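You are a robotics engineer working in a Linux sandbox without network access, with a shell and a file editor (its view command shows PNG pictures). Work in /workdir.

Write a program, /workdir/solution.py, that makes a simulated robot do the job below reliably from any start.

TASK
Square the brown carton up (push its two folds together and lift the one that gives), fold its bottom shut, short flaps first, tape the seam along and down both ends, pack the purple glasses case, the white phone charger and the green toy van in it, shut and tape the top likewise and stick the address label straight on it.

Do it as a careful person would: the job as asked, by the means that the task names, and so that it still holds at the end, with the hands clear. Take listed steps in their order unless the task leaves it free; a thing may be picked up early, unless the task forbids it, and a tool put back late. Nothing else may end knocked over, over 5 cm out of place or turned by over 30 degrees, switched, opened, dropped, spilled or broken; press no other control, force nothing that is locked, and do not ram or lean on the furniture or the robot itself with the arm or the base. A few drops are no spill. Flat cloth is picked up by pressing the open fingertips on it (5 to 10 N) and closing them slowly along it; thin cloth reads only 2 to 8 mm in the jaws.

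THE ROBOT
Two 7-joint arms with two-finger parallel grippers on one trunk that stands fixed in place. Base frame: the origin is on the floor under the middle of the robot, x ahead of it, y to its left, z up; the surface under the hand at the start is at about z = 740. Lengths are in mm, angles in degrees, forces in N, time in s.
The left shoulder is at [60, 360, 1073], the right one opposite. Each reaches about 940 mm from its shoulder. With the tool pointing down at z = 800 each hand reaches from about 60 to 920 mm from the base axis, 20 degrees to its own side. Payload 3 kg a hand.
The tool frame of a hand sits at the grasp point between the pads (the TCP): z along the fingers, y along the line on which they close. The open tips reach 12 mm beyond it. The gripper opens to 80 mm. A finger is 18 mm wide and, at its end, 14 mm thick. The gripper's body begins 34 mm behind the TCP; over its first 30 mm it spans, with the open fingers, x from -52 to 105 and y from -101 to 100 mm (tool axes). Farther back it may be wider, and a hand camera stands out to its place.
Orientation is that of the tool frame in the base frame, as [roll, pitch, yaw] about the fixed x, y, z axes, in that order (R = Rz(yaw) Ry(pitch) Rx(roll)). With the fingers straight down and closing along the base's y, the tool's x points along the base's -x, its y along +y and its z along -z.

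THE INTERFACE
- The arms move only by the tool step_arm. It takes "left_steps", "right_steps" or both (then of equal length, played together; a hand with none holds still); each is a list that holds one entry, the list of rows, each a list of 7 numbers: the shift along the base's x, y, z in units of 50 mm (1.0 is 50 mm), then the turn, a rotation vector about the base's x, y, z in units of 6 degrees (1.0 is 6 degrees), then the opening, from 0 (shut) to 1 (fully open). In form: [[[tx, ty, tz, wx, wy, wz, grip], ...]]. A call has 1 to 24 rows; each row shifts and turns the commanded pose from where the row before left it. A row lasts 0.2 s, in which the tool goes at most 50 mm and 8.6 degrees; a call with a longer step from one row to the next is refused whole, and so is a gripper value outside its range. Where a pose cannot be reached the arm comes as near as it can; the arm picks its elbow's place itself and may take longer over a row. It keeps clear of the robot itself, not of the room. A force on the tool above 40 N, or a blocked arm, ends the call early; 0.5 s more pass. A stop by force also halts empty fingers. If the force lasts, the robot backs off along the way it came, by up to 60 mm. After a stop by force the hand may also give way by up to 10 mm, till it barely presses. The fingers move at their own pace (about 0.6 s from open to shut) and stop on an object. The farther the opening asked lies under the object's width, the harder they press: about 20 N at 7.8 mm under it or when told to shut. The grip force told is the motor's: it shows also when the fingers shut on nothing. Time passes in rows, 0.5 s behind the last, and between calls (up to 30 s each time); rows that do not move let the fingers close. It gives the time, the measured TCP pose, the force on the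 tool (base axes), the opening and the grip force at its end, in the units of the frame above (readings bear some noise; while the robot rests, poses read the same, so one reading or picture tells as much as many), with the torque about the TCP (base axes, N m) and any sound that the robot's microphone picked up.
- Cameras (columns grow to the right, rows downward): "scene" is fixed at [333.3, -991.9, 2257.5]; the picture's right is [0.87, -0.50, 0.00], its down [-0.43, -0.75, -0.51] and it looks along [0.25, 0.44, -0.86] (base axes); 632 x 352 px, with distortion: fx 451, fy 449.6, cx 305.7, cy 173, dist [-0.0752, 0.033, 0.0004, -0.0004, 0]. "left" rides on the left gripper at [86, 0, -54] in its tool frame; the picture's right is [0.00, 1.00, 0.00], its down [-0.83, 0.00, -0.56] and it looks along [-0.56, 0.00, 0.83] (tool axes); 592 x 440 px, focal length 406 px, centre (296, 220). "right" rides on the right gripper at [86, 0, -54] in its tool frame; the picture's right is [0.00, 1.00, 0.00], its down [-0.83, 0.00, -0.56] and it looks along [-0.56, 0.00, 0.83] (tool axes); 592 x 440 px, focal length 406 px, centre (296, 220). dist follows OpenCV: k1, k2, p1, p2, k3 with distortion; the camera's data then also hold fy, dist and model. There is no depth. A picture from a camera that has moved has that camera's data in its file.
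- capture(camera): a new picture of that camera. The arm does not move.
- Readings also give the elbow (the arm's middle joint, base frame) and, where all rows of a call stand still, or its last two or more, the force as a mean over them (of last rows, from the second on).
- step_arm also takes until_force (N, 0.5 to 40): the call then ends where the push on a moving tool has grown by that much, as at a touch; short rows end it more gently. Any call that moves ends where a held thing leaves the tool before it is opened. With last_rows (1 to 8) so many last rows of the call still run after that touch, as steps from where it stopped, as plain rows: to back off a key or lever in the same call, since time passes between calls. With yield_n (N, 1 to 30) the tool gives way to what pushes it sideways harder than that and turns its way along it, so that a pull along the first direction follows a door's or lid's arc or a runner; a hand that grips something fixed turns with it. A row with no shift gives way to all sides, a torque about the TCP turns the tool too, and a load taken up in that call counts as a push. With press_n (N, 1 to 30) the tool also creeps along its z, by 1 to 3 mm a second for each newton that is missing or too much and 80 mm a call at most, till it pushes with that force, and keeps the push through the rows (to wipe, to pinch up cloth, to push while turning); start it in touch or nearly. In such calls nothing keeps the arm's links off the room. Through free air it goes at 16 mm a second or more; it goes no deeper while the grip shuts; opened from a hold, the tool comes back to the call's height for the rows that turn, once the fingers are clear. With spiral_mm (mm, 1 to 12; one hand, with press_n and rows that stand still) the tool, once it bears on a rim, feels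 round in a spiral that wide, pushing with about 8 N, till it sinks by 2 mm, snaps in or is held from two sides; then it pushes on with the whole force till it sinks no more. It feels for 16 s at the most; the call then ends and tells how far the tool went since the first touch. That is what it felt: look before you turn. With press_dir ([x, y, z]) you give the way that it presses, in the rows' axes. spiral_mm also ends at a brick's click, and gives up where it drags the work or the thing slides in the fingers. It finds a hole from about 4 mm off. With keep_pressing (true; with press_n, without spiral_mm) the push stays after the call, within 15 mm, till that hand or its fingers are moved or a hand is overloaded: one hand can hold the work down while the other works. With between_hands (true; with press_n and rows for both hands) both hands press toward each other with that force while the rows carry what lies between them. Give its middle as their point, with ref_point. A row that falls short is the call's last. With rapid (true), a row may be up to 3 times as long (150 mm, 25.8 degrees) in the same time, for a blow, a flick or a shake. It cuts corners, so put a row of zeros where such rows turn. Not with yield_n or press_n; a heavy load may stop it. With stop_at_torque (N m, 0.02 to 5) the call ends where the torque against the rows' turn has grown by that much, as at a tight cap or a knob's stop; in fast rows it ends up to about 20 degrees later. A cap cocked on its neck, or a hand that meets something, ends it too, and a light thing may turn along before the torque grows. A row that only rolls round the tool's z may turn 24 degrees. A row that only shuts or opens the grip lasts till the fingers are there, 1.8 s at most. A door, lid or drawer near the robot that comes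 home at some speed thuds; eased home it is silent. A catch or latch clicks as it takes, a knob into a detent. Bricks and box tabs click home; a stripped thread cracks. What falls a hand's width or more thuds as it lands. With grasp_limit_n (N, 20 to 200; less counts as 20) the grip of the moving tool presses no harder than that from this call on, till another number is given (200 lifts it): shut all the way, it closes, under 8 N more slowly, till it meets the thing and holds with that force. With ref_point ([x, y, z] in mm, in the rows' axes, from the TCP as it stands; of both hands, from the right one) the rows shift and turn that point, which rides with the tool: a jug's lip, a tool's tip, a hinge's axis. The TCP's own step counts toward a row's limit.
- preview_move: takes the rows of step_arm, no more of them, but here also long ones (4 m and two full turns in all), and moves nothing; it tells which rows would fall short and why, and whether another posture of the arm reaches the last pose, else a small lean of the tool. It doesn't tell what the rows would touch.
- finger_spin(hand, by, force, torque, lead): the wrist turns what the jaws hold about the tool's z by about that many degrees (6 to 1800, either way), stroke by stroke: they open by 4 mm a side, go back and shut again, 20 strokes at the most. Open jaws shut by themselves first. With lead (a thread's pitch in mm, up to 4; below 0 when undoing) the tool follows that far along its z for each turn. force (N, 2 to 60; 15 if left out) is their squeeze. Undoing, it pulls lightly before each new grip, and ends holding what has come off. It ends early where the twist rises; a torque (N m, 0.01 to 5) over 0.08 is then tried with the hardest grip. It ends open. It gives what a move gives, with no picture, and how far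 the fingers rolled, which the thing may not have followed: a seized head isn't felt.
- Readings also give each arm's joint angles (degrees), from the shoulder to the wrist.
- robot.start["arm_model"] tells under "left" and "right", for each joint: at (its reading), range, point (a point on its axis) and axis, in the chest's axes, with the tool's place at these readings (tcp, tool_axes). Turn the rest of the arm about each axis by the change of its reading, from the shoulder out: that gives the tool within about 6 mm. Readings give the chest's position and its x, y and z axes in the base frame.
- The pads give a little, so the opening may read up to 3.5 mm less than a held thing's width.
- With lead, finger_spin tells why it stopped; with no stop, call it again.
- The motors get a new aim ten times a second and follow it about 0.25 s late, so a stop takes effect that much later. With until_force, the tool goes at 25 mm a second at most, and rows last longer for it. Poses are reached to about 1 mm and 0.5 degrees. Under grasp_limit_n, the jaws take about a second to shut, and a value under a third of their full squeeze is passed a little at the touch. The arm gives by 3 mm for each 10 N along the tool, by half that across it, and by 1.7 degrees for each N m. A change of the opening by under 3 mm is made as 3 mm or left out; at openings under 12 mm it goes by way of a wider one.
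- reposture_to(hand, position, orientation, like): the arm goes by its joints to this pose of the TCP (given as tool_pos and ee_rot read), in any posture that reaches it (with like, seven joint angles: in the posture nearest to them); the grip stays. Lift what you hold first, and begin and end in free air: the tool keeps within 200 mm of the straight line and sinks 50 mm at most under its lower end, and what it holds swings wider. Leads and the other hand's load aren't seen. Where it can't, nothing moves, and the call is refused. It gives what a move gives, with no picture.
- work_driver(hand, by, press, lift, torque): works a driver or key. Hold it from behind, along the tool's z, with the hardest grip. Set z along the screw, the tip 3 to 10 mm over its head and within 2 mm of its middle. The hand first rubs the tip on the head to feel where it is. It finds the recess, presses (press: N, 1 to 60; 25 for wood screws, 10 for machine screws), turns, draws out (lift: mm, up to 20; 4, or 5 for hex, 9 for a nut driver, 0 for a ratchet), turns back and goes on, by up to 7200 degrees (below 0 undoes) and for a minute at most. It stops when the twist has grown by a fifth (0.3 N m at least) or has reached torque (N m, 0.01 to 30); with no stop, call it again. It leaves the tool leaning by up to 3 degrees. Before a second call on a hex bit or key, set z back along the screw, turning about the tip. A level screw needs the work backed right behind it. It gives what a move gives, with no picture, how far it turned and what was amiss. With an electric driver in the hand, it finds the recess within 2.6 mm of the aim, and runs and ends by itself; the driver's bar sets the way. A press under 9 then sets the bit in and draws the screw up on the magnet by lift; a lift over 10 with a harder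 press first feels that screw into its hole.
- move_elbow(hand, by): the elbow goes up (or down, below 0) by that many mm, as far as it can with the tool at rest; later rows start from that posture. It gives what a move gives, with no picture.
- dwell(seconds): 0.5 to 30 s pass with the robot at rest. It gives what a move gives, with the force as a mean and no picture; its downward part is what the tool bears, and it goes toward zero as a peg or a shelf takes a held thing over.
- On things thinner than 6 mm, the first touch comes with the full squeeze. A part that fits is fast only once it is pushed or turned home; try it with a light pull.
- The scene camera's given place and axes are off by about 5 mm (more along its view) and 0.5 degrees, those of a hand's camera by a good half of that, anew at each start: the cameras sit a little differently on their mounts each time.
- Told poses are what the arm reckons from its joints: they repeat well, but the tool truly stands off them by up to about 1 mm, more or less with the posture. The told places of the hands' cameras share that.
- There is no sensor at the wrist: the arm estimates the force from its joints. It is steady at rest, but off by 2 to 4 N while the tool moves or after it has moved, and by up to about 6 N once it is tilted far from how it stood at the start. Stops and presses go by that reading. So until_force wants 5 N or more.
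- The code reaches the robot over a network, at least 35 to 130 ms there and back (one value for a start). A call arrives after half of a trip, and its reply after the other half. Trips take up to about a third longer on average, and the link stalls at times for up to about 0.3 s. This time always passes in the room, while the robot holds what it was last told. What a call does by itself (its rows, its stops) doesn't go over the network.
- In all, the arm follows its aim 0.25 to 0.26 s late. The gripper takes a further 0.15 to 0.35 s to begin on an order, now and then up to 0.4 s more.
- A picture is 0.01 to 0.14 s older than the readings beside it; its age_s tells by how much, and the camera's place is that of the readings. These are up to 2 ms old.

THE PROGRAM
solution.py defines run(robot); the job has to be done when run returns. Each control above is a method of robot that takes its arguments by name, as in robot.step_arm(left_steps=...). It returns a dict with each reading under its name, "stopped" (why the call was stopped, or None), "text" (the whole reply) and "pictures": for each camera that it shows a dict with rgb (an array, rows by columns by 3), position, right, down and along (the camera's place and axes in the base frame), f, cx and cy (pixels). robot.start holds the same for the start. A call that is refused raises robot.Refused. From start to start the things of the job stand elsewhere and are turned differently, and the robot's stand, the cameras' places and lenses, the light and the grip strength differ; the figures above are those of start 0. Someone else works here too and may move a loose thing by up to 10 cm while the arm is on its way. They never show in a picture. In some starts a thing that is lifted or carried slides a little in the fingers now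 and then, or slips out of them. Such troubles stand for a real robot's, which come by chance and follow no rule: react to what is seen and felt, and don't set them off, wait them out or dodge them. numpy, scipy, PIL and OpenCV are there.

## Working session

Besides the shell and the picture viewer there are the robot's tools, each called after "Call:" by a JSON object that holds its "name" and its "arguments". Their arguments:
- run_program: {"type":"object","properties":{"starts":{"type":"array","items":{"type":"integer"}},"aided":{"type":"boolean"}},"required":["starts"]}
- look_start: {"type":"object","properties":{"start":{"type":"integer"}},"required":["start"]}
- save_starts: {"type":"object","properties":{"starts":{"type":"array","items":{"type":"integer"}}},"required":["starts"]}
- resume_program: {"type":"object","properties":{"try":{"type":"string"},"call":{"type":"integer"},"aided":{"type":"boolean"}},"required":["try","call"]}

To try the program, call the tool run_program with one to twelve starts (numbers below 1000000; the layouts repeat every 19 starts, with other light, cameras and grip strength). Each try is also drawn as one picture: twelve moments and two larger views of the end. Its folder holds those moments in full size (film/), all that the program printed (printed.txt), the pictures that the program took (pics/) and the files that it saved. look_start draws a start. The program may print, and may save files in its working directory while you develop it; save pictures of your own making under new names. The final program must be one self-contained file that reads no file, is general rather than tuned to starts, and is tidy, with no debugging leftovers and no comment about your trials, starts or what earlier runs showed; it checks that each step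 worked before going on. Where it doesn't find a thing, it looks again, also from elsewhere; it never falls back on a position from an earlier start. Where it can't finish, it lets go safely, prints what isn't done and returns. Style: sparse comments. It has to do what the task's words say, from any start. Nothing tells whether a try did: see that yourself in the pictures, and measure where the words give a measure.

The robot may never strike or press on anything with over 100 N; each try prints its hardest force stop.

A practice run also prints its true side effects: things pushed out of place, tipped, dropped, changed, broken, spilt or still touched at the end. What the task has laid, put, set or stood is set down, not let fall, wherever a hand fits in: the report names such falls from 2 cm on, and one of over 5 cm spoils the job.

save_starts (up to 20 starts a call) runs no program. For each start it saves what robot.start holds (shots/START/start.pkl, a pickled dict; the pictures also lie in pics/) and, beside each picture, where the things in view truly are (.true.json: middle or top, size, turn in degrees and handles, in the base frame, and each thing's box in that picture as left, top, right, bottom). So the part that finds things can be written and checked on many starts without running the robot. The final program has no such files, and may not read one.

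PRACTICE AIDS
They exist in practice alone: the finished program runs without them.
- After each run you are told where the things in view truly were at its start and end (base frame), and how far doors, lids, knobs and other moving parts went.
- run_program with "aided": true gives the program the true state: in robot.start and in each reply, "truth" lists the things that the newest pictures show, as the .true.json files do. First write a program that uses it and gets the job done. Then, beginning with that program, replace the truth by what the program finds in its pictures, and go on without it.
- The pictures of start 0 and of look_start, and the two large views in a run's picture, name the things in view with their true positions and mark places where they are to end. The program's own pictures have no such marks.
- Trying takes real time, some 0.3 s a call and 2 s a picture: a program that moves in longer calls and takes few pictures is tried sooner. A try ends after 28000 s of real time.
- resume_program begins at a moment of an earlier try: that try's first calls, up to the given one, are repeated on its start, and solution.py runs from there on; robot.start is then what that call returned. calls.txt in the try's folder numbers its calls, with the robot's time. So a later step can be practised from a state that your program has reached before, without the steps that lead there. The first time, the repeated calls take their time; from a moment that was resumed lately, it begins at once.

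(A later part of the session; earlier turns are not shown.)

```bash
cd /workdir; ls runs | tail -12; cat dev/lg; cat dev/ev.py
```

```text
041_start9
042_start9
043_start9
044_start9
045_start9
046_start9
047_start114
047_start117
047_start121
047_start127
047_start128
047_start131
#!/usr/bin/env python3
"""lg RUNGLOB [stage[,stage]|-] [q]   ; '-' = summary only"""
import sys,glob,re
for d in sorted(glob.glob(f'/workdir/runs/{sys.argv[1]}*')):
    print('#',d.split('/')[-1]); L=open(d+'/log.txt').read().split('\n'); want=sys.argv[2].split(',') if sys.argv[2:] else None; cur=None; last=''
    if want==['last']: want=[[l.split()[1] for l in L if l.startswith('== ') and 'done' not in l][-1]]
    for i,l in enumerate(L):
        if l.startswith('== ') and not l.startswith('== done'): cur=l.split()[1]
        if 'q' not in sys.argv[3:]: l=re.sub(r' q-?\d+(,-?\d+){6}','',l)
        l=re.sub(r'stopped in row (\d+) \((\w+) hand\): the force on the tool changed.*','TOUCH',l).replace('-0,','0,').replace('-0 ','0 ')
        if want==['-']:
            if l.startswith('FAILED') or 'stopped' in l or 'reach' in l: print(cur,l[:220])
            elif l.startswith('== done'): last+=' %s:%s'%(l.split()[2],l.split()[4])
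            elif l.startswith('   see') and float(re.search(r' (-?\d\.\d\d) ',l)[1])<.78: print(cur,l[:150])
        elif want is None or cur in want: print(l[:210])
    if last: print(last)
"""ev.py RUNGLOB : events - true places of things whenever they change, touches, extra sounds"""
import sys,glob,re,ast
for d in sorted(glob.glob(f'/workdir/runs/{sys.argv[1]}*')):
    out=[]; last={}; st=''; n=0
    for l in open(d+'/log.txt'):
        if l.startswith('== ') and 'done' not in l: st=l.split()[1]; continue
        if l[0].isdigit(): n=l.split()[0]
        m=re.match(r'   see (.*?) (-?\d\.\d\d) .*true (\(.*\)) ',l)
        if m:
            c,y,t=ast.literal_eval(m[3]); k=m[1].split()[-1]; v=(*map(round,c),round(y),t)
            if k in last and max(abs(a-b) for a,b in zip(v[:4],last[k][:4]))>2: out.append(f'{n}:{k}{last[k][:2]+last[k][3:4]}->{v[:2]+v[3:]}'.replace(' ',''))
            last[k]=v
        elif 'changed' in l and 'lower' not in l and 'stand_up' not in l: out.append(f'{n}:TOUCH@{l.split()[2]}')
        elif 'lower:' in l and len(sys.argv)>2 and 'changed' in l: out.append(f'{n}:z{l.split()[4].split(",")[2]}')
        elif 'heard' in l:
            h=l.split('heard:')[1].strip().replace('rip, ','').replace('rip','').strip(', ')
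            if h and not (h=='snap' and not l.strip().endswith('rip')): out.append(f'{n}:"{l.split("heard:")[1].strip()}"')
        elif 'leant' in l or 'blocked' in l or 'left the tool' in l or 'limit' in l: out.append(f'{n}:{l.split("@")[-1].strip()[:90]}')
    print(d.split('/')[-1],*out)
```

```bash
cd /workdir && dev/lg 047_start128 last q | cut -c1-200 | head -70; echo; dev/lg 047_start114 tape_top | cut -c1-200
```

```text
# 047_start128
== tape_top
300 t660 look_from:42 L 641,19,1084 F-1,0,0 g80 R 641,-281,1084 F2,1,-1 g80 |btf52 ftf43 ltf89 rtf89 @668,-129,742 bf-10 
   see carton 0.92 [ 669.  -130.    -9.5   55.9   44.4] true |btf52 ftf43 ltf89 rtf89 @668,-129,843 tf-10 0.1s
303 t664 tape:432 L 599,-120,944 F-1,1,1 g80 R 641,-410,1084 F1,1,0 g80 |btf52 ftf43 ltf89 rtf89 @668,-129,843 tf-10 
304 t667 tape:433 L 600,-120,858 F-3,2,12 g79 |btf89 ftf89 ltf90 rtf90 @668,-129,843 tf-10 
305 t671 look_from:42 R 804,-519,935 F0,1,0 g80 |btf90 ftf90 ltf90 rtf90 @668,-129,843 tf-10 
   see tape gun 0.94 [ 916.5 -484.8    3.2] true ([886.0, -495.0, 769.0], 4.0, 0) 0.0s
307 t672 take_gun:412 R 833,-516,828 F0,2,-1 g50 |btf90 ftf90 ltf90 rtf90 @668,-129,843 tf-10 
308 t675 take:109 R 844,-516,769 F0,1,0 g50 |btf90 ftf90 ltf90 rtf90 @668,-129,843 tf-10 
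309 t678 take:110 R 844,-516,769 F0,0,-1 g22 |btf90 ftf90 ltf90 rtf90 @668,-129,843 tf-10 
310 t681 take:114 R 822,-518,898 F0,1,-5 g22 |btf90 ftf90 ltf90 rtf90 @668,-129,843 tf-10 
311 t686 tape:437 R 865,-200,972 F2,1,-6 g22 |btf90 ftf90 ltf90 rtf90 @668,-129,843 tf-10 
312 t687 tape:437 R 871,-168,962 F1,0,-5 g22 |btf90 ftf90 ltf90 rtf90 @668,-129,843 tf-10 
313 t688 tape:442 R 862,-165,959 F1,0,-5 g22 |btf90 ftf90 ltf90 rtf90 @668,-129,843 tf-10 
314 t691 tape:443 R 850,-164,988 F5,0,-7 g22 |btf90 ftf90 ltf90 rtf90 @668,-129,843 tf-10 heard: rip, snap, rip
315 t694 tape:449 R 834,-161,1038 F0,0,-5 g22 |btf90 ftf90 ltf90 rtf90 @668,-129,843 tf-10 heard: rip
316 t697 tape:450 R 790,-152,1044 F3,0,4 g22 |btf90 ftf90 ltf90 rtf90 @668,-129,843 tf-10 heard: rip
317 t699 tape:451 R 746,-145,1044 F3,0,7 g22 |btf90 ftf90 ltf90 rtf90 @668,-129,843 tf-10 heard: rip
318 t705 tape:454 L 680,-67,864 F0,0,0 g80 |btf90 ftf90 ltf90 rtf90 @668,-129,843 tf-10 
319 t706 tape:456 L 679,-68,859 F-3,0,13 g80 |btf90 ftf90 ltf90 rtf90 @668,-129,843 tf-10 
320 t711 tape:457 R 570,-117,997 F2,1,3 g22 |btf90 ftf90 ltf90 rtf90 @668,-129,843 tf-10 heard: rip, rip
321 t713 tape:457 R 536,-111,978 F1,-1,2 g22 |btf90 ftf90 ltf90 rtf90 @669,-129,843 tf-10 heard: rip
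322 t716 tape:458 R 420,-92,977 F2,-1,0 g22 |btf90 ftf90 ltf90 rtf90 @669,-129,843 tf-10 heard: rip, rip
323 t721 tape:459 R 372,-84,922 F-2,2,-5 g22 |btf90 ftf90 ltf90 rtf90 @670,-129,843 tf-10 heard: rip
324 t723 tape:461 R 378,-86,886 F-7,2,-5 g22 |btf90 ftf90 ltf90 rtf90 @674,-128,843 tf-9 heard: rip, snap, rip
325 t726 tape:464 R 414,-91,932 F-2,0,-6 g22 |btf90 ftf90 ltf90 rtf90 @674,-128,843 tf-9 heard: snap, rip
326 t728 tape:469 R 372,-85,930 F2,0,-4 g22 |btf90 ftf90 ltf90 rtf90 @674,-128,843 tf-9 
327 t731 tape:470 R 369,-166,1032 F1,1,-5 g22 |btf90 ftf90 ltf90 rtf90 @674,-128,843 tf-9 right hand out of reach, approached as far as the arm can: row 5 (row 5: joint 4 at its end (1 is at the shoul
FAILED right hand out of reach, approached as far as the arm can: row 5 (row 5: joint 4 at its end (1 is at the shoulder); short by 6.0 mm and 0.0 degrees)
331 t735 let_go:693 R 369,-390,1092 F1,0,-4 g22 |btf90 ftf90 ltf90 rtf90 @674,-128,843 tf-9 
332 t738 put:124 R 821,-517,896 F0,1,-6 g22 |btf90 ftf90 ltf90 rtf90 @673,-127,843 tf-9 
333 t740 lower:100 R 844,-516,779 F0,2,-5 g22 |btf90 ftf90 ltf90 rtf90 @673,-127,843 tf-9 
334 t742 lower:101 R 844,-516,769 F1,0,-3 g22 |btf90 ftf90 ltf90 rtf90 @673,-127,843 tf-9 TOUCH
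335 t745 release:129 R 819,-517,897 F1,2,-1 g50 |btf90 ftf90 ltf90 rtf90 @673,-127,843 tf-9 
336 t748 release:129 R 808,-518,955 F1,1,-1 g75 |btf90 ftf90 ltf90 rtf90 @673,-127,843 tf-9 
337 t749 let_go:701 R 808,-518,1080 F0,1,0 g75 |btf90 ftf90 ltf90 rtf90 @673,-127,843 tf-9 
338 t752 release:129 L 688,-25,901 F0,0,-1 g80 |btf90 ftf90 ltf90 rtf90 @673,-127,843 tf-9 
339 t754 let_go:701 L 688,-24,1080 F0,0,-1 g80 |btf90 ftf90 ltf90 rtf90 @673,-127,843 tf-9 
340 t757 look_from:42 L 640,20,1083 F-1,1,0 g80 R 639,-280,1083 F1,0,0 g80 |btf90 ftf90 ltf90 rtf90 @673,-127,843 tf-9 
   see carton 0.94 [ 674.5 -126.7   -8.2  150.8   84.3] true |btf90 ftf90 ltf90 rtf90 @673,-127,843 tf-9 0.2s
343 t760 tape:432 L 599,-116,944 F-1,1,1 g80 R 639,-410,1083 F1,2,0 g80 |btf90 ftf90 ltf90 rtf90 @673,-127,843 tf-9 
344 t763 tape:433 L 599,-117,857 F-5,3,13 g80 |btf90 ftf90 ltf90 rtf90 @674,-128,843 tf-9 
345 t767 look_from:42 R 805,-518,934 F0,1,-1 g80 |btf90 ftf90 ltf90 rtf90 @674,-128,843 tf-9 
   see tape gun 0.94 [ 916.3 -486.5    2.8] true ([886.0, -496.0, 769.0], 3.0, 0) 0.0s
347 t768 take_gun:412 R 834,-517,828 F1,1,-1 g50 |btf90 ftf90 ltf90 rtf90 @674,-128,843 tf-9 
348 t771 take:109 R 844,-517,769 F-1,2,0 g50 |btf90 ftf90 ltf90 rtf90 @674,-128,843 tf-9 
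349 t774 take:110 R 844,-516,768 F-1,2,0 g22 |btf90 ftf90 ltf90 rtf90 @674,-128,843 tf-9 
350 t776 take:114 R 821,-518,896 F0,2,-5 g22 |btf90 ftf90 ltf90 rtf90 @674,-128,843 tf-9 
351 t781 tape:437 R 871,-190,971 F0,0,-4 g22 |btf90 ftf90 ltf90 rtf90 @674,-128,843 tf-9 
352 t782 tape:437 R 875,-154,961 F1,1,-5 g22 |btf90 ftf90 ltf90 rtf90 @674,-128,843 tf-9 
353 t783 tape:442 R 867,-154,958 F0,0,-3 g22 |btf90 ftf90 ltf90 rtf90 @674,-128,843 tf-9 
354 t786 tape:443 R 855,-153,987 F6,0,-5 g22 |btf90 ftf90 ltf90 rtf90 @674,-128,843 tf-9 heard: rip, snap, rip
355 t789 tape:449 R 839,-150,1037 F3,0,-3 g22 |btf90 ftf90 ltf90 rtf90 @674,-128,843 tf-9 heard: rip
356 t792 tape:450 R 795,-142,1044 F2,-1,7 g22 |btf90 ftf90 ltf90 rtf90 @674,-128,843 tf-9 heard: rip
357 t794 tape:451 R 750,-136,1044 F3,0,10 g22 |btf90 ftf90 ltf90 rtf90 @674,-128,843 tf-9 heard: rip
358 t800 tape:454 L 684,-63,863 F1,0,1 g80 |btf90 ftf90 ltf90 rtf90 @674,-128,843 tf-9 
359 t801 tape:456 L 683,-64,859 F-3,1,14 g80 |btf90 ftf90 ltf90 rtf90 @674,-128,843 tf-9 
360 t806 tape:457 R 574,-110,995 F0,0,2 g22 |btf90 ftf90 ltf90 rtf90 @674,-128,843 tf-9 heard: rip
361 t808 tape:457 R 540,-105,977 F0,1,1 g22 |btf90 ftf90 ltf90 rtf90 @674,-128,843 tf-9 heard: rip
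362 t812 tape:458 R 422,-89,976 F2,1,2 g22 |btf90 ftf90 ltf90 rtf90 @674,-128,843 tf-9 heard: rip, rip
363 t817 tape:459 R 376,-82,920 F-4,0,-5 g22 |btf90 ftf90 ltf90 rtf90 @674,-128,843 tf-9 heard: rip
364 t819 tape:461 R 380,-83,885 F-7,0,-4 g22 |btf90 ftf90 ltf90 rtf90 @677,-128,843 tf-8 heard: rip
365 t822 tape:464 R 417,-88,932 F-3,0,-5 g22 |btf90 ftf90 ltf90 rtf90 @677,-128,843 tf-8 heard: snap, rip, snap, rip
366 t824 tape:469 R 375,-82,929 F1,0,-5 g22 |btf90 ftf90 ltf90 rtf90 @677,-128,843 tf-8 
367 t829 tape:470 R 351,-269,1025 F1,1,-5 g22 |btf90 ftf90 ltf90 rtf90 @677,-128,843 tf-8 right hand out of reach, approached as far as the arm can: row 8 (row 8: joint 5, 6 at its end (1 is at the sh
FAILED right hand out of reach, approached as far as the arm can: row 8 (row 8: joint 5, 6 at its end (1 is at the shoulder); short by 28.0 mm and 2.0 degrees)
371 t831 let_go:693 R 351,-267,1075 F1,0,-6 g22 |btf90 ftf90 ltf90 rtf90 @677,-128,843 tf-8 right hand out of reach, approached as far as the arm can: row 3 (row 3: joint 5, 6 at its end (1 is at the 
372 t833 release:129 R 351,-268,1076 F2,0,-1 g47 |btf90 ftf90 ltf90 rtf90 @677,-128,843 tf-8 right hand out of reach, approached as far as the arm can: row 5 (row 5: joint 5, 6 at its end (1 is at the
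373 t834 let_go:701 R 351,-268,1080 F0,-1,-1 g47 |btf90 ftf90 ltf90 rtf90 @677,-128,843 tf-8 

# 047_start114
== tape_top
257 t533 look_from:42 L 608,19,1083 F0,0,-1 g80 R 611,-281,1083 F-1,1,1 g80 |btf52 ftf43 ltf88 rtf88 @641,-128,742 bf0 
   see carton 0.96 [ 641.1 -129.7    0.1   56.6   43.5] true |btf52 ftf43 ltf88 rtf88 @641,-128,843 tf0 0.1s
260 t536 tape:432 L 559,-132,942 F0,1,1 g80 R 610,-410,1083 F1,0,0 g80 |btf52 ftf43 ltf88 rtf88 @641,-128,843 tf0 
261 t539 tape:433 L 559,-132,857 F-3,2,17 g79 |btf90 ftf90 ltf90 rtf90 @641,-128,843 tf0 
262 t543 look_from:42 R 714,-630,938 F1,0,0 g80 |btf90 ftf90 ltf90 rtf90 @641,-129,843 tf0 
   see tape gun 0.92 [ 800.3 -613.3   -7.9] true ([767.0, -617.0, 769.0], -8.0, 0) 0.0s
264 t544 take_gun:412 R 724,-630,829 F1,0,1 g50 |btf90 ftf90 ltf90 rtf90 @641,-129,843 tf0 
265 t547 take:109 R 724,-630,768 F1,1,2 g50 |btf90 ftf90 ltf90 rtf90 @641,-129,843 tf0 
266 t549 take:110 R 724,-630,768 F1,1,0 g22 |btf90 ftf90 ltf90 rtf90 @641,-129,843 tf0 
267 t551 take:114 R 723,-631,898 F0,1,-4 g22 |btf90 ftf90 ltf90 rtf90 @641,-129,843 tf0 
268 t557 tape:437 R 847,-164,979 F-2,0,12 g22 |btf90 ftf90 ltf90 rtf90 @641,-129,843 tf0 
269 t557 tape:437 R 848,-130,972 F-1,1,21 g22 |btf90 ftf90 ltf90 rtf90 @641,-129,843 tf0 
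270 t558 tape:442 R 839,-129,970 F2,1,20 g22 |btf90 ftf90 ltf90 rtf90 @641,-129,843 tf0 
271 t561 tape:443 R 823,-131,987 F2,-2,-3 g22 |btf90 ftf90 ltf90 rtf90 @641,-128,843 tf0 
272 t562 tape:446 R 842,-130,987 F-1,1,-2 g22 |btf90 ftf90 ltf90 rtf90 @641,-128,843 tf0 
273 t564 tape:442 R 839,-128,971 F-1,4,20 g22 |btf90 ftf90 ltf90 rtf90 @641,-128,843 tf0 
274 t566 tape:443 R 820,-133,986 F3,-2,-4 g22 |btf90 ftf90 ltf90 rtf90 @641,-129,843 tf0 
275 t568 tape:446 R 842,-130,986 F-2,2,-4 g22 |btf90 ftf90 ltf90 rtf90 @641,-129,843 tf0 
276 t569 tape:442 R 838,-129,971 F0,4,21 g22 |btf90 ftf90 ltf90 rtf90 @641,-129,843 tf0 
277 t572 tape:443 R 817,-133,986 F3,-2,-5 g22 |btf90 ftf90 ltf90 rtf90 @640,-129,843 tf0 
278 t573 tape:446 R 842,-130,987 F-3,1,-4 g22 |btf90 ftf90 ltf90 rtf90 @640,-129,843 tf0 
FAILED the tape did not take
282 t577 let_go:693 R 821,-390,1060 F-2,2,-4 g22 |btf90 ftf90 ltf90 rtf90 @640,-129,843 tf0 
283 t581 put:124 R 724,-629,899 F1,1,-4 g22 |btf90 ftf90 ltf90 rtf90 @640,-129,843 tf0 
284 t583 lower:100 R 725,-630,780 F0,0,-2 g22 |btf90 ftf90 ltf90 rtf90 @640,-129,843 tf0 
285 t584 lower:101 R 725,-630,768 F0,0,-1 g22 |btf86 ftf84 ltf90 rtf90 @640,-129,843 tf0 TOUCH
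286 t587 release:129 R 723,-630,898 F2,0,-1 g50 |btf86 ftf84 ltf90 rtf90 @640,-129,843 tf0 
287 t590 release:129 R 724,-630,958 F0,1,0 g75 |btf86 ftf84 ltf90 rtf90 @640,-129,843 tf0 
288 t591 let_go:701 R 723,-630,1079 F1,2,1 g75 |btf86 ftf84 ltf90 rtf90 @640,-129,843 tf0 
289 t593 release:129 L 558,-132,916 F0,0,0 g80 |btf52 ftf52 ltf88 rtf88 @640,-129,843 tf0 
290 t595 let_go:701 L 558,-133,1076 F0,0,-2 g80 |btf52 ftf52 ltf88 rtf88 @640,-129,843 tf0 
291 t598 look_from:42 L 611,20,1079 F0,0,0 g80 R 612,-279,1083 F1,1,-1 g80 |btf52 ftf52 ltf88 rtf88 @640,-129,843 tf0 
   see carton 0.96 [ 640.9 -129.5   -0.1   56.    53.3] true |btf52 ftf52 ltf88 rtf88 @640,-129,843 tf0 0.1s
294 t602 tape:432 L 560,-129,939 F-1,0,2 g80 R 612,-408,1084 F0,0,0 g80 |btf52 ftf52 ltf88 rtf88 @640,-129,843 tf0 
295 t604 tape:433 L 561,-131,857 F-4,2,19 g79 |btf90 ftf90 ltf90 rtf90 @640,-129,843 tf0 
296 t608 look_from:42 R 714,-627,940 F0,0,1 g80 |btf90 ftf90 ltf90 rtf90 @640,-129,843 tf0 
   see tape gun 0.92 [ 869.  -623.7   -7.9] true ([837.0, -628.0, 769.0], -8.0, 0) 0.0s
298 t611 look_from:42 R 782,-638,940 F2,1,0 g80 |btf90 ftf90 ltf90 rtf90 @640,-129,843 tf0 
   see tape gun 0.92 [ 870.  -624.1   -8. ] true ([837.0, -628.0, 769.0], -8.0, 0) 0.0s
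300 t612 take_gun:412 R 794,-639,830 F1,1,-1 g50 |btf90 ftf90 ltf90 rtf90 @640,-129,843 tf0 
301 t615 take:109 R 794,-639,770 F0,2,1 g50 |btf90 ftf90 ltf90 rtf90 @640,-129,843 tf0 
302 t617 take:110 R 794,-640,770 F-2,2,5 g22 |btf90 ftf90 ltf90 rtf90 @640,-129,843 tf0 
303 t620 take:114 R 793,-639,899 F0,0,-3 g22 |btf90 ftf90 ltf90 rtf90 @640,-129,843 tf0 
304 t626 tape:437 R 845,-166,972 F-2,2,-4 g22 |btf90 ftf90 ltf90 rtf90 @640,-129,843 tf0 
305 t627 tape:437 R 844,-130,961 F-2,1,-4 g22 |btf90 ftf90 ltf90 rtf90 @640,-129,843 tf0 
306 t628 tape:442 R 836,-129,958 F-3,2,-4 g22 |btf90 ftf90 ltf90 rtf90 @640,-129,843 tf0 
307 t631 tape:443 R 824,-130,987 F3,1,-3 g22 |btf90 ftf90 ltf90 rtf90 @640,-129,843 tf0 heard: rip, snap, rip
308 t634 tape:449 R 809,-129,1038 F-3,1,-2 g22 |btf90 ftf90 ltf90 rtf90 @640,-129,843 tf0 heard: rip
309 t637 tape:450 R 764,-129,1041 F-1,1,3 g22 |btf90 ftf90 ltf90 rtf90 @640,-129,843 tf0 heard: rip
310 t639 tape:451 R 718,-128,1042 F0,3,6 g22 |btf90 ftf90 ltf90 rtf90 @640,-129,843 tf0 heard: rip
311 t644 tape:454 L 640,-66,860 F-1,1,0 g80 |btf90 ftf90 ltf90 rtf90 @640,-130,843 tf0 
312 t646 tape:456 L 640,-66,859 F-6,5,24 g80 |btf90 ftf90 ltf90 rtf90 @640,-130,843 tf0 
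313 t651 tape:457 R 541,-128,996 F-2,2,2 g22 |btf90 ftf90 ltf90 rtf90 @640,-130,843 tf0 heard: rip, rip, rip
314 t652 tape:457 R 506,-129,977 F-3,0,4 g22 |btf90 ftf90 ltf90 rtf90 @640,-130,843 tf0 
315 t656 tape:458 R 387,-129,977 F-2,1,2 g22 |btf90 ftf90 ltf90 rtf90 @641,-130,843 tf0 heard: rip, rip
316 t660 tape:459 R 340,-129,922 F-2,2,-4 g22 |btf90 ftf90 ltf90 rtf90 @641,-130,843 tf0 
317 t662 tape:461 R 344,-128,887 F-10,2,-2 g22 |btf90 ftf90 ltf90 rtf90 @642,-130,843 tf0 heard: rip, rip
318 t665 tape:464 R 380,-128,934 F-6,0,-3 g22 |btf90 ftf90 ltf90 rtf90 @642,-130,843 tf0 
319 t667 tape:464 R 413,-128,959 F-7,0,-5 g22 |btf90 ftf90 ltf90 rtf90 @642,-130,843 tf0 heard: snap
320 t669 tape:469 R 371,-129,956 F-2,0,-4 g22 |btf90 ftf90 ltf90 rtf90 @642,-130,843 tf0 
321 t671 tape:470 R 336,-389,1024 F-2,0,-4 g22 |btf90 ftf90 ltf90 rtf90 @642,-130,843 tf0 
322 t675 put:124 R 791,-642,899 F0,1,-4 g22 |btf90 ftf90 ltf90 rtf90 @642,-130,843 tf0 
323 t677 lower:100 R 791,-641,779 F0,1,-4 g22 |btf90 ftf90 ltf90 rtf90 @642,-130,843 tf0 
324 t679 lower:101 R 793,-642,770 F-1,0,1 g22 |btf90 ftf90 ltf90 rtf90 @642,-130,843 tf0 TOUCH
325 t682 release:129 R 791,-641,900 F0,1,-1 g50 |btf90 ftf90 ltf90 rtf90 @642,-130,843 tf0 
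326 t684 release:129 L 641,-17,908 F-1,0,1 g80 |btf90 ftf90 ltf90 rtf90 @642,-130,843 tf0 
327 t690 look_from:42 L 490,-70,933 F-1,0,0 g80 R 790,-226,934 F1,1,0 g80 |btf90 ftf90 ltf90 rtf90 @642,-130,843 tf0 
328 t692 look_from:42 L 490,-70,933 F0,0,0 g80 R 790,-189,933 F0,0,0 g80 |btf90 ftf90 ltf90 rtf90 @642,-130,843 tf0 
   tail 0.45 0.21
   tail 0.83 0.53
331 t695 look_from:42 L 611,20,1082 F-1,-1,2 g80 R 610,-279,1084 F0,-1,0 g80 |btf90 ftf90 ltf90 rtf90 @642,-130,843 tf0 
   see carton 0.96 [ 642.9 -130.2    0.7   88.8   90.3] true |btf90 ftf90 ltf90 rtf90 @642,-130,843 tf0 0.1s
== done tape_top call 334 real 03:35:41 site [ 640. -130.    0.] edge 529
```

```bash
cd /workdir && dev/lg 047_start117 fold_bottom,fold_top | cut -c1-200 | head -80; dev/lg 047_start127 fold_bottom,tape_bottom,fold_top,tape_top | cut -c1-180
```

```text
# 047_start117
== fold_bottom
62 t118 look_from:42 L 610,80,1248 F1,1,2 g80 R 610,-340,1249 F0,0,-1 g80 |bbf-7 lw23 @662,-126,927 bf-90 
   see carton 0.88 [ 668.7 -132.6  -89.9   24.7] true |bbf-7 lw23 @662,-126,927 bf-90 0.1s
65 t119 look_from:42 L 639,78,1248 F0,-1,2 g80 R 639,-343,1249 F1,0,1 g80 |bbf-7 lw23 @662,-126,927 bf-90 
   see carton 0.86 [ 667.6 -131.2  -89.7   24.9] true |bbf-7 lw23 @662,-126,927 bf-90 0.1s
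68 t122 square:275 L 681,-36,1059 F-1,0,4 g44 R 655,-227,1058 F-1,0,-1 g44 |bbf-7 lw23 @662,-126,927 bf-90 
69 t124 square:276 L 681,-35,988 F0,0,4 g44 R 654,-227,989 F-2,1,0 g44 |bbf-7 lw23 @662,-126,927 bf-90 
70 t126 square:277 L 681,-36,988 F0,-1,3 g3 R 654,-227,989 F-2,1,0 g3 |bbf-7 lw25 @664,-124,927 bf-89 
71 t132 square:288 L 708,0,992 F-2,3,0 g3 R 572,-260,992 F-1,-1,-1 g3 |bbf-7 lbf-5 lw134 rbf-6 @632,-133,931 bf68 
72 t137 square:288 L 668,47,958 F-3,1,3 g3 R 612,-286,979 F-2,-1,5 g3 |bbf-7 lbf-58 rbf-31 @632,-130,927 bf-90 
73 t139 square:288 L 668,26,980 F0,0,2 g3 R 612,-254,989 F-2,-3,1 g3 |bbf-7 lbf-30 @632,-130,927 bf-90 
74 t140 fold_bottom_short_flaps:311 R 613,-245,989 F-1,-2,2 g17 |bbf-7 lbf-30 @632,-130,927 bf-89 
75 t144 tuck:302 R 613,-179,938 F1,-2,4 g40 |bbf-7 lbf-29 @633,-129,927 bf-89 
76 t148 tuck:303 R 612,-226,887 F0,3,1 g0 |bbf-7 lbf-31 rbf164 @632,-134,927 bf-89 
77 t152 tuck:304 R 613,-234,1052 F-1,0,0 g0 |bbf-7 lbf-30 rbf86 @635,-130,927 bf-88 
78 t157 fold_bottom_short_flaps:314 R 553,-226,993 F-2,1,3 g3 |bbf-7 lbf-30 rbf86 @636,-130,927 bf-88 
79 t159 fold_bottom_short_flaps:318 L 668,-8,990 F1,2,1 g3 |bbf-7 rbf86 @635,-131,927 bf-88 
80 t160 fold_bottom_short_flaps:319 L 668,-17,989 F0,3,4 g16 |bbf-7 rbf86 @639,-134,927 bf-90 
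81 t164 tuck:302 L 668,-84,941 F0,1,10 g40 |bbf-7 lbf86 rbf86 @640,-135,927 bf89 
82 t168 tuck:303 L 667,-35,887 F-2,-4,3 g0 |bbf-7 lbf159 lw92 rbf86 @639,-124,928 bf-89 
83 t171 tuck:304 L 668,-27,1052 F-2,-1,0 g0 |bbf-7 lbf83 rbf86 @640,-129,927 bf-90 
84 t174 fold_bottom_short_flaps:321 L 620,131,1059 F1,-2,2 g40 |bbf-7 lbf83 rbf86 @640,-132,927 bf-90 
85 t179 fold_bottom_short_flaps:322 R 553,-131,991 F1,0,1 g3 |bbf-7 lbf83 rbf86 @640,-133,927 bf-90 
86 t184 fold_bottom_short_flaps:327 R 640,-218,992 F-1,0,0 g3 |bbf-7 lbf83 rbf86 @643,-130,927 bf0 
87 t185 fold_long_flaps:351 L 640,20,1052 F0,-1,1 g50 |bbf-7 lbf83 rbf86 @643,-130,927 bf0 
88 t187 fold_long_flaps:352 L 640,4,999 F0,-1,3 g50 |bbf-7 lbf83 rbf86 @644,-130,927 bf0 
89 t191 fold_long_flaps:353 L 641,-85,947 F0,0,10 g50 |bbf85 btf3 @641,-132,927 bf0 
90 t191 fold_long_flaps:354 L 641,-85,944 F0,-2,9 g50 |btf3 @641,-132,927 bf0 
91 t194 fold_long_flaps:345 R 640,-219,1062 F-1,2,-1 g30 |btf3 @641,-132,927 bf0 
92 t197 fold_long_flaps:351 R 640,-280,1051 F-1,1,4 g50 |btf3 @641,-132,927 bf0 
93 t198 fold_long_flaps:352 R 640,-265,999 F-3,-1,5 g50 |btf3 @641,-132,927 bf0 
94 t202 fold_long_flaps:353 R 640,-176,942 F-2,-1,3 g50 |bbf77 btf3 fbf7 @639,-73,927 bf1 
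95 t203 fold_long_flaps:354 R 641,-176,939 F-2,0,3 g50 |bbf77 btf3 fbf7 @639,-73,927 bf1 
96 t205 fold_long_flaps:355 L 640,-82,1027 F1,2,1 g50 R 640,-178,1028 F-3,-1,3 g50 |bbf53 btf3 fbf7 @640,-72,927 bf1 
== done fold_bottom call 97 real 02:55:42 site [ 640. -130.    0.] edge 531
# 047_start127
== fold_bottom
61 t121 look_from:42 L 614,80,1248 F1,-1,0 g80 R 614,-339,1248 F-1,0,-2 g80 |bbf-3 lw22 @652,-128,927 bf-90 
   see carton 0.88 [ 655.4 -128.8  -89.7   23.2] true |bbf-3 lw22 @652,-128,927 bf-90 0.1s
64 t123 square:275 L 668,-34,1058 F-1,0,-2 g44 R 644,-223,1057 F-1,0,-1 g44 |bbf-3 lw22 @652,-128,927 bf-90 
65 t124 square:276 L 668,-34,988 F-2,-1,0 g44 R 643,-223,988 F0,1,-1 g44 |bbf-4 lw23 @652,-128,927 bf-90 
66 t127 square:277 L 668,-33,988 F-2,0,-1 g3 R 643,-223,988 F0,0,-1 g3 |bbf-4 lw23 @655,-128,928 bf-89 
67 t132 square:288 L 712,0,992 F-2,-2,0 g3 R 576,-259,992 F0,2,-2 g3 |bbf-4 lbf-5 lw134 rbf-6 @644,-130,931 bf68 
68 t138 square:288 L 672,47,958 F2,-1,1 g3 R 616,-286,978 F1,-1,1 g3 |bbf-4 lbf-58 rbf-31 @643,-130,927 bf-90 
69 t140 square:288 L 672,25,980 F0,0,1 g3 R 616,-252,989 F1,-1,0 g3 |bbf-4 lbf-30 @644,-130,928 bf-90 
70 t141 fold_bottom_short_flaps:311 R 616,-244,989 F0,-4,-2 g17 |bbf-4 lbf-30 @644,-129,927 bf-90 
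71 t145 tuck:302 R 617,-178,937 F-1,-1,2 g40 |bbf-4 lbf-30 @644,-129,927 bf-89 
72 t149 tuck:303 R 617,-225,887 F-1,2,0 g0 |bbf-4 lbf-31 rbf164 @644,-134,928 bf-89 
73 t152 tuck:304 R 617,-233,1051 F-1,1,-1 g0 |bbf-4 lbf-30 rbf87 @646,-130,927 bf-89 
74 t158 fold_bottom_short_flaps:314 R 558,-226,993 F0,1,-1 g3 |bbf-4 lbf-30 rbf87 @644,-130,927 bf-89 
75 t160 fold_bottom_short_flaps:318 L 672,-8,989 F1,0,0 g3 |bbf-4 rbf87 @644,-130,927 bf-89 
76 t161 fold_bottom_short_flaps:319 L 672,-16,989 F2,2,-1 g16 |bbf-4 rbf87 @644,-134,927 bf-89 
77 t164 tuck:302 L 671,-84,939 F1,0,6 g39 |bbf-4 lbf88 rbf87 @645,-134,927 bf-90 
78 t168 tuck:303 L 671,-35,887 F-2,-5,3 g0 |bbf-4 lbf160 lw92 rbf86 @644,-124,928 bf-89 
79 t172 tuck:304 L 672,-27,1052 F-1,0,0 g0 |bbf-4 lbf84 lw91 rbf86 @644,-129,927 bf-90 
80 t175 fold_bottom_short_flaps:321 L 620,130,1059 F-1,-1,-1 g40 |bbf-4 lbf84 rbf86 @644,-134,927 bf-90 
81 t180 fold_bottom_short_flaps:322 R 558,-131,991 F-2,0,-2 g3 |bbf-4 lbf84 rbf86 @644,-134,927 bf-90 
82 t185 fold_bottom_short_flaps:327 R 642,-218,991 F-2,0,-3 g3 |bbf-4 lbf84 rbf86 @645,-131,928 bf0 
83 t187 fold_long_flaps:351 L 640,20,1051 F-1,-2,0 g50 |bbf-4 lbf84 rbf86 @645,-131,927 bf0 
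84 t188 fold_long_flaps:352 L 641,5,999 F1,0,0 g50 |bbf-4 lbf84 rbf86 @644,-131,927 bf0 
85 t192 fold_long_flaps:353 L 642,-84,947 F1,-1,9 g50 |bbf85 btf4 @644,-132,927 bf1 
86 t193 fold_long_flaps:354 L 642,-84,944 F1,-1,10 g50 |btf4 @643,-132,927 bf1 
87 t195 fold_long_flaps:345 R 641,-218,1061 F0,1,-2 g30 |btf4 @643,-132,927 bf1 
88 t198 fold_long_flaps:351 R 641,-280,1051 F0,0,-3 g50 |btf4 @643,-132,927 bf1 
89 t199 fold_long_flaps:352 R 642,-265,998 F-1,0,-2 g50 |btf4 @643,-132,927 bf1 
90 t204 fold_long_flaps:353 R 642,-176,945 F2,-1,6 g50 |btf4 fbf88 @643,-131,927 bf0 
91 t204 fold_long_flaps:354 R 642,-176,943 F-2,-1,11 g50 |btf4 @643,-131,927 bf0 
92 t206 fold_long_flaps:355 L 640,-82,1027 F0,0,0 g50 R 641,-177,1027 F0,1,-4 g50 |bbf53 fbf45 @642,-130,927 bf0 
== done fold_bottom call 93 real 02:55:44 site [ 640. -130.    0.] edge 536
== tape_bottom
94 t208 look_from:42 L 610,21,1166 F0,-1,1 g80 R 611,-280,1166 F0,1,1 g80 |bbf53 fbf45 @642,-130,927 bf0 
   see carton 0.92 [ 643.8 -130.9   -0.7   54.5   51.6] true |bbf53 fbf45 @642,-130,927 bf0 0.1s
97 t212 tape:432 L 565,-129,1027 F-1,-1,1 g80 R 611,-410,1166 F-2,1,-2 g80 |bbf53 fbf45 @642,-130,927 bf0 
98 t214 tape:433 L 565,-130,941 F0,-1,14 g79 | @642,-131,927 bf0 
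99 t218 look_from:42 R 723,-615,938 F-2,1,-3 g80 | @642,-131,927 bf0 
   see tape gun 0.91 [ 797.8 -573.5   11.1] true ([766.0, -590.0, 769.0], 11.0, 0) 0.0s
101 t219 take_gun:412 R 732,-615,827 F-1,0,-1 g50 | @642,-131,927 bf0 
102 t222 take:109 R 732,-615,768 F0,-1,-1 g50 | @642,-131,927 bf0 
103 t224 take:110 R 731,-615,768 F0,-1,-2 g22 | @642,-131,927 bf0 
104 t227 take:114 R 731,-616,897 F0,1,-6 g22 | @642,-131,927 bf0 
105 t232 tape:437 R 848,-204,1065 F1,1,-7 g22 | @642,-131,927 bf0 
106 t233 tape:437 R 849,-133,1044 F2,2,-6 g22 | @642,-131,927 bf0 
107 t234 tape:442 R 840,-134,1041 F2,2,-7 g22 | @642,-132,927 bf0 
108 t237 tape:443 R 827,-134,1071 F6,2,-6 g22 | @642,-132,927 bf0 heard: rip
109 t240 tape:449 R 812,-134,1121 F1,3,-8 g22 | @642,-132,927 bf0 heard: rip
110 t242 tape:450 R 767,-133,1124 F2,4,-1 g22 | @642,-132,927 bf0 heard: rip
111 t245 tape:451 R 722,-133,1124 F1,0,2 g22 | @642,-132,927 bf0 heard: rip
112 t250 tape:454 L 646,-65,947 F2,0,1 g80 | @642,-131,927 bf0 
113 t251 tape:456 L 645,-66,943 F-1,2,18 g80 | @642,-131,927 bf0 
114 t256 tape:457 R 544,-131,1078 F0,1,0 g22 | @642,-132,927 bf0 heard: rip
115 t258 tape:457 R 509,-130,1060 F1,2,2 g22 | @642,-132,927 bf0 heard: rip
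116 t261 tape:458 R 390,-129,1060 F0,1,1 g22 | @642,-132,927 bf0 heard: rip, rip
117 t266 tape:459 R 343,-129,1005 F-1,0,-5 g22 | @642,-132,927 bf0 
118 t268 tape:461 R 349,-128,970 F-7,1,-6 g22 | @644,-131,927 bf1 heard: rip, rip
119 t270 tape:464 R 384,-129,1016 F-2,2,-6 g22 | @646,-131,927 bf1 
120 t272 tape:464 R 417,-129,1042 F-5,1,-3 g22 | @646,-130,927 bf1 heard: snap
121 t275 tape:469 R 374,-129,1038 F2,0,-6 g22 | @646,-131,927 bf1 
122 t277 tape:470 R 337,-388,1106 F2,3,-6 g22 | @646,-132,927 bf1 
123 t280 put:124 R 731,-616,897 F0,2,-5 g22 | @646,-131,927 bf1 
124 t282 lower:100 R 731,-616,778 F-1,1,-6 g22 | @646,-131,927 bf1 
125 t283 lower:101 R 731,-616,768 F1,0,-4 g22 | @646,-131,927 bf1 TOUCH
126 t286 release:129 R 730,-616,898 F-1,1,-2 g50 | @646,-132,927 bf1 
127 t288 release:129 L 648,-16,992 F0,-1,0 g80 | @646,-132,927 bf1 
128 t294 look_from:42 L 494,-69,1018 F-1,0,0 g80 R 784,-251,1019 F-1,1,-1 g80 | @646,-132,927 bf1 
129 t296 look_from:42 L 494,-69,1018 F0,0,0 g80 R 793,-194,1017 F-1,0,0 g80 | @646,-132,927 bf1 
   tail 0.47 0.25
   tail 0.74 0.49
132 t300 look_from:42 L 615,20,1167 F-1,-1,-1 g80 R 612,-282,1168 F1,0,-2 g80 | @646,-132,927 bf1 
   see carton 0.94 [ 647.2 -130.     0.1   85.4   93.4] true | @646,-132,927 bf1 0.2s
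== done tape_bottom call 135 real 03:03:50 site [ 640. -130.    0.] edge 536
== fold_top
222 t462 look_from:42 L 615,24,1163 F1,-1,-1 g80 R 615,-276,1164 F-2,0,-4 g80 |btf-44 ftf-44 @644,-128,742 bf-1 
223 t463 look_from:42 L 615,24,1163 F0,-1,-1 g80 R 615,-276,1164 F-2,0,-4 g80 |btf-44 ftf-44 @644,-128,742 bf-1 
   see carton 0.90 [ 644.9 -126.6   -0.5  -43.3  -44.3   -1.1   -2.3] true |btf-44 ftf-44 @644,-128,742 bf-1 0.2s
226 t468 fold_top:373 L 646,45,931 F0,0,-1 g44 |btf-44 @644,-128,746 bl-89 
227 t471 fold_top:374 L 646,5,888 F0,1,0 g44 |btf-44 @644,-128,742 bf-1 
228 t473 fold_top:375 L 646,4,890 F0,-1,2 g3 |btf-44 @644,-128,742 bf-1 
229 t475 fold_top:383 L 642,15,875 F4,0,5 g4 |btf-61 @642,-128,746 bl-88 
230 t478 fold_top:387 R 763,-105,905 F0,0,-1 g50 |btf-61 ftf-44 @642,-128,746 bl-88 
231 t482 tuck:302 R 688,-105,855 F1,-2,3 g39 |btf-61 ftf-44 ltf88 @638,-130,742 bf-1 
232 t484 tuck:303 R 713,-104,828 F-2,2,4 g0 |btf-61 ftf-44 ltf125 @641,-130,742 bf0 
233 t488 tuck:304 R 742,-105,968 F-1,1,-3 g0 |btf-61 ftf-44 ltf65 @641,-130,746 bl-88 
234 t490 fold_top:387 R 515,-104,904 F0,1,-1 g50 |btf-61 ftf-44 ltf65 @641,-130,746 bl-88 
235 t494 tuck:302 R 593,-105,853 F-2,1,3 g41 |btf-61 ftf-44 ltf65 rtf90 @642,-130,742 bf0 
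236 t497 tuck:303 R 568,-105,827 F4,1,2 g0 |btf-61 ftf-44 ltf65 rtf123 @640,-130,742 bf0 
237 t500 tuck:304 R 538,-105,967 F0,1,-2 g0 |btf-61 ftf-44 ltf65 rtf64 @640,-130,746 bl-88 
238 t502 fold_top:390 R 640,-192,902 F-1,0,0 g80 |btf-61 ftf-44 ltf65 rtf64 @640,-130,742 bf0 
239 t504 fold_top:391 R 640,-192,854 F0,0,2 g80 |btf-61 ftf-44 ltf91 rtf91 @640,-130,746 bl-88 
240 t505 fold_top:392 L 640,6,886 F2,0,0 g4 |btf-49 ftf-44 ltf91 rtf91 @640,-130,746 bl-88 
241 t507 fold_top:393 L 640,43,918 F0,-1,0 g30 |btf-45 ftf-44 ltf91 rtf91 @640,-130,746 bl-88 
242 t510 fold_long_flaps:351 L 570,57,967 F0,-1,-2 g50 |btf-45 ftf-44 ltf91 rtf91 @640,-130,742 bf0 
243 t512 fold_long_flaps:352 L 570,41,887 F0,0,1 g50 |btf-45 ftf-44 ltf91 rtf91 @640,-130,746 bl-88 
244 t517 fold_long_flaps:353 L 571,-86,861 F-3,4,8 g50 |btf88 ftf-44 ltf91 rtf91 @639,-130,742 bf0 
245 t518 fold_long_flaps:354 L 571,-86,860 F-4,4,12 g50 |btf90 ftf-44 ltf91 rtf91 @639,-130,742 bf0 
246 t520 fold_long_flaps:345 R 640,-178,921 F0,1,-1 g80 |btf90 ftf-44 ltf90 rtf90 @639,-130,742 bf0 
247 t522 fold_long_flaps:351 R 640,-313,968 F0,1,-2 g50 |btf90 ftf-44 ltf90 rtf90 @639,-130,742 bf0 
248 t524 fold_long_flaps:352 R 641,-299,892 F0,2,-2 g50 |btf90 ftf-44 ltf90 rtf90 @639,-130,742 bf0 
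249 t530 fold_long_flaps:353 R 641,-175,861 F1,-2,6 g50 |btf90 ftf88 ltf90 rtf90 @639,-130,742 bf0 
250 t530 fold_long_flaps:354 R 641,-175,859 F2,-1,8 g50 |btf90 ftf90 ltf90 rtf90 @639,-130,742 bf0 
251 t532 fold_long_flaps:355 L 571,-84,942 F0,0,-1 g50 R 640,-177,943 F0,1,-2 g50 |btf52 ftf44 ltf88 rtf89 @639,-130,742 bf0 
== done fold_top call 252 real 03:18:53 site [ 640. -130.    0.] edge 536
== tape_top
253 t534 look_from:42 L 610,19,1082 F-1,-1,0 g80 R 611,-280,1084 F-1,-1,-2 g80 |btf52 ftf44 ltf88 rtf89 @639,-130,742 bf0 
   see carton 0.95 [ 640.6 -129.7    0.5   50.6   43.4] true |btf52 ftf44 ltf88 rtf89 @639,-130,843 tf0 0.2s
256 t538 tape:432 L 561,-130,942 F-2,-1,0 g80 R 611,-410,1083 F0,0,-1 g80 |btf52 ftf44 ltf88 rtf89 @639,-130,843 tf0 
257 t540 tape:433 L 562,-132,857 F-3,1,15 g79 |btf90 ftf90 ltf90 rtf90 @639,-130,843 tf0 
258 t544 look_from:42 R 722,-615,938 F-1,0,-2 g80 |btf90 ftf90 ltf90 rtf90 @639,-130,843 tf0 
   see tape gun 0.93 [ 798.8 -575.7   10.7] true ([767.0, -591.0, 769.0], 11.0, 0) 0.0s
260 t545 take_gun:412 R 732,-616,828 F0,1,-2 g50 |btf90 ftf90 ltf90 rtf90 @639,-130,843 tf0 
261 t548 take:109 R 732,-615,768 F-2,0,-2 g50 |btf90 ftf90 ltf90 rtf90 @639,-130,843 tf0 
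262 t550 take:110 R 731,-615,768 F-1,0,-3 g22 |btf90 ftf90 ltf90 rtf90 @639,-130,843 tf0 
263 t552 take:114 R 732,-615,897 F0,0,-6 g22 |btf90 ftf90 ltf90 rtf90 @639,-130,843 tf0 
264 t558 tape:437 R 846,-197,981 F0,3,-7 g22 |btf90 ftf90 ltf90 rtf90 @639,-130,843 tf0 
265 t559 tape:437 R 844,-128,961 F0,1,-6 g22 |btf90 ftf90 ltf90 rtf90 @639,-130,843 tf0 
266 t560 tape:442 R 835,-127,958 F2,1,-6 g22 |btf90 ftf90 ltf90 rtf90 @639,-130,843 tf0 
267 t563 tape:443 R 823,-128,987 F7,3,-7 g22 |btf90 ftf90 ltf90 rtf90 @639,-130,843 tf0 heard: rip, snap, rip
268 t566 tape:449 R 808,-128,1037 F1,2,-7 g22 |btf90 ftf90 ltf90 rtf90 @639,-130,843 tf0 heard: rip
269 t568 tape:450 R 763,-127,1039 F1,1,-3 g22 |btf90 ftf90 ltf90 rtf90 @639,-130,843 tf0 heard: rip
270 t571 tape:451 R 718,-129,1040 F1,2,-1 g22 |btf90 ftf90 ltf90 rtf90 @639,-130,843 tf0 heard: rip
271 t576 tape:454 L 641,-66,863 F-1,1,0 g80 |btf90 ftf90 ltf90 rtf90 @639,-130,843 tf0 
272 t577 tape:456 L 641,-66,859 F-5,2,17 g80 |btf90 ftf90 ltf90 rtf90 @639,-130,843 tf0 
273 t582 tape:457 R 540,-130,995 F2,2,0 g22 |btf90 ftf90 ltf90 rtf90 @639,-130,843 tf0 heard: rip, rip, rip
274 t584 tape:457 R 505,-131,976 F2,0,0 g22 |btf90 ftf90 ltf90 rtf90 @639,-130,843 tf0 
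275 t587 tape:458 R 387,-132,976 F3,3,2 g22 |btf90 ftf90 ltf90 rtf90 @639,-130,843 tf0 heard: rip, rip
276 t592 tape:459 R 340,-132,921 F0,2,-6 g22 |btf90 ftf90 ltf90 rtf90 @639,-130,843 tf0 
277 t594 tape:461 R 344,-132,886 F-6,2,-6 g22 |btf90 ftf90 ltf90 rtf90 @640,-130,843 tf0 heard: rip, rip
278 t596 tape:464 R 380,-132,932 F-2,2,-7 g22 |btf90 ftf90 ltf90 rtf90 @640,-130,843 tf1 
279 t598 tape:464 R 412,-133,958 F-3,2,-6 g22 |btf90 ftf90 ltf90 rtf90 @640,-130,843 tf1 heard: snap
280 t601 tape:469 R 370,-134,955 F0,2,-6 g22 |btf90 ftf90 ltf90 rtf90 @640,-130,843 tf1 
281 t603 tape:470 R 338,-393,1023 F1,3,-4 g22 |btf90 ftf90 ltf90 rtf90 @640,-130,843 tf0 
282 t606 put:124 R 730,-617,898 F0,1,-5 g22 |btf90 ftf90 ltf90 rtf90 @640,-130,843 tf0 
283 t608 lower:100 R 730,-617,778 F0,1,-5 g22 |btf90 ftf90 ltf90 rtf90 @640,-130,843 tf0 
284 t610 lower:101 R 731,-617,768 F0,0,-2 g22 |btf90 ftf90 ltf90 rtf90 @640,-130,843 tf0 TOUCH
285 t613 release:129 R 730,-617,899 F0,1,0 g50 |btf90 ftf90 ltf90 rtf90 @640,-130,843 tf0 
286 t615 release:129 L 642,-16,908 F1,-2,0 g80 |btf90 ftf90 ltf90 rtf90 @640,-130,843 tf0 
287 t620 look_from:42 L 491,-70,934 F0,-1,-1 g80 R 787,-208,934 F-1,1,-2 g80 |btf90 ftf90 ltf90 rtf90 @640,-130,843 tf0 
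288 t622 look_from:42 L 491,-71,934 F0,-1,-1 g80 R 790,-188,934 F0,0,-2 g80 |btf90 ftf90 ltf90 rtf90 @640,-130,843 tf0 
   tail 0.47 0.23
   tail 0.78 0.56
291 t626 look_from:42 L 612,20,1084 F-1,0,0 g80 R 610,-279,1084 F0,1,-2 g80 |btf90 ftf90 ltf90 rtf90 @640,-130,843 tf0 
   see carton 0.95 [ 641.7 -129.2    0.7   90.5   91.8] true |btf90 ftf90 ltf90 rtf90 @640,-130,843 tf0 0.1s
== done tape_top call 294 real 03:27:01 site [ 640. -130.    0.] edge 536
```

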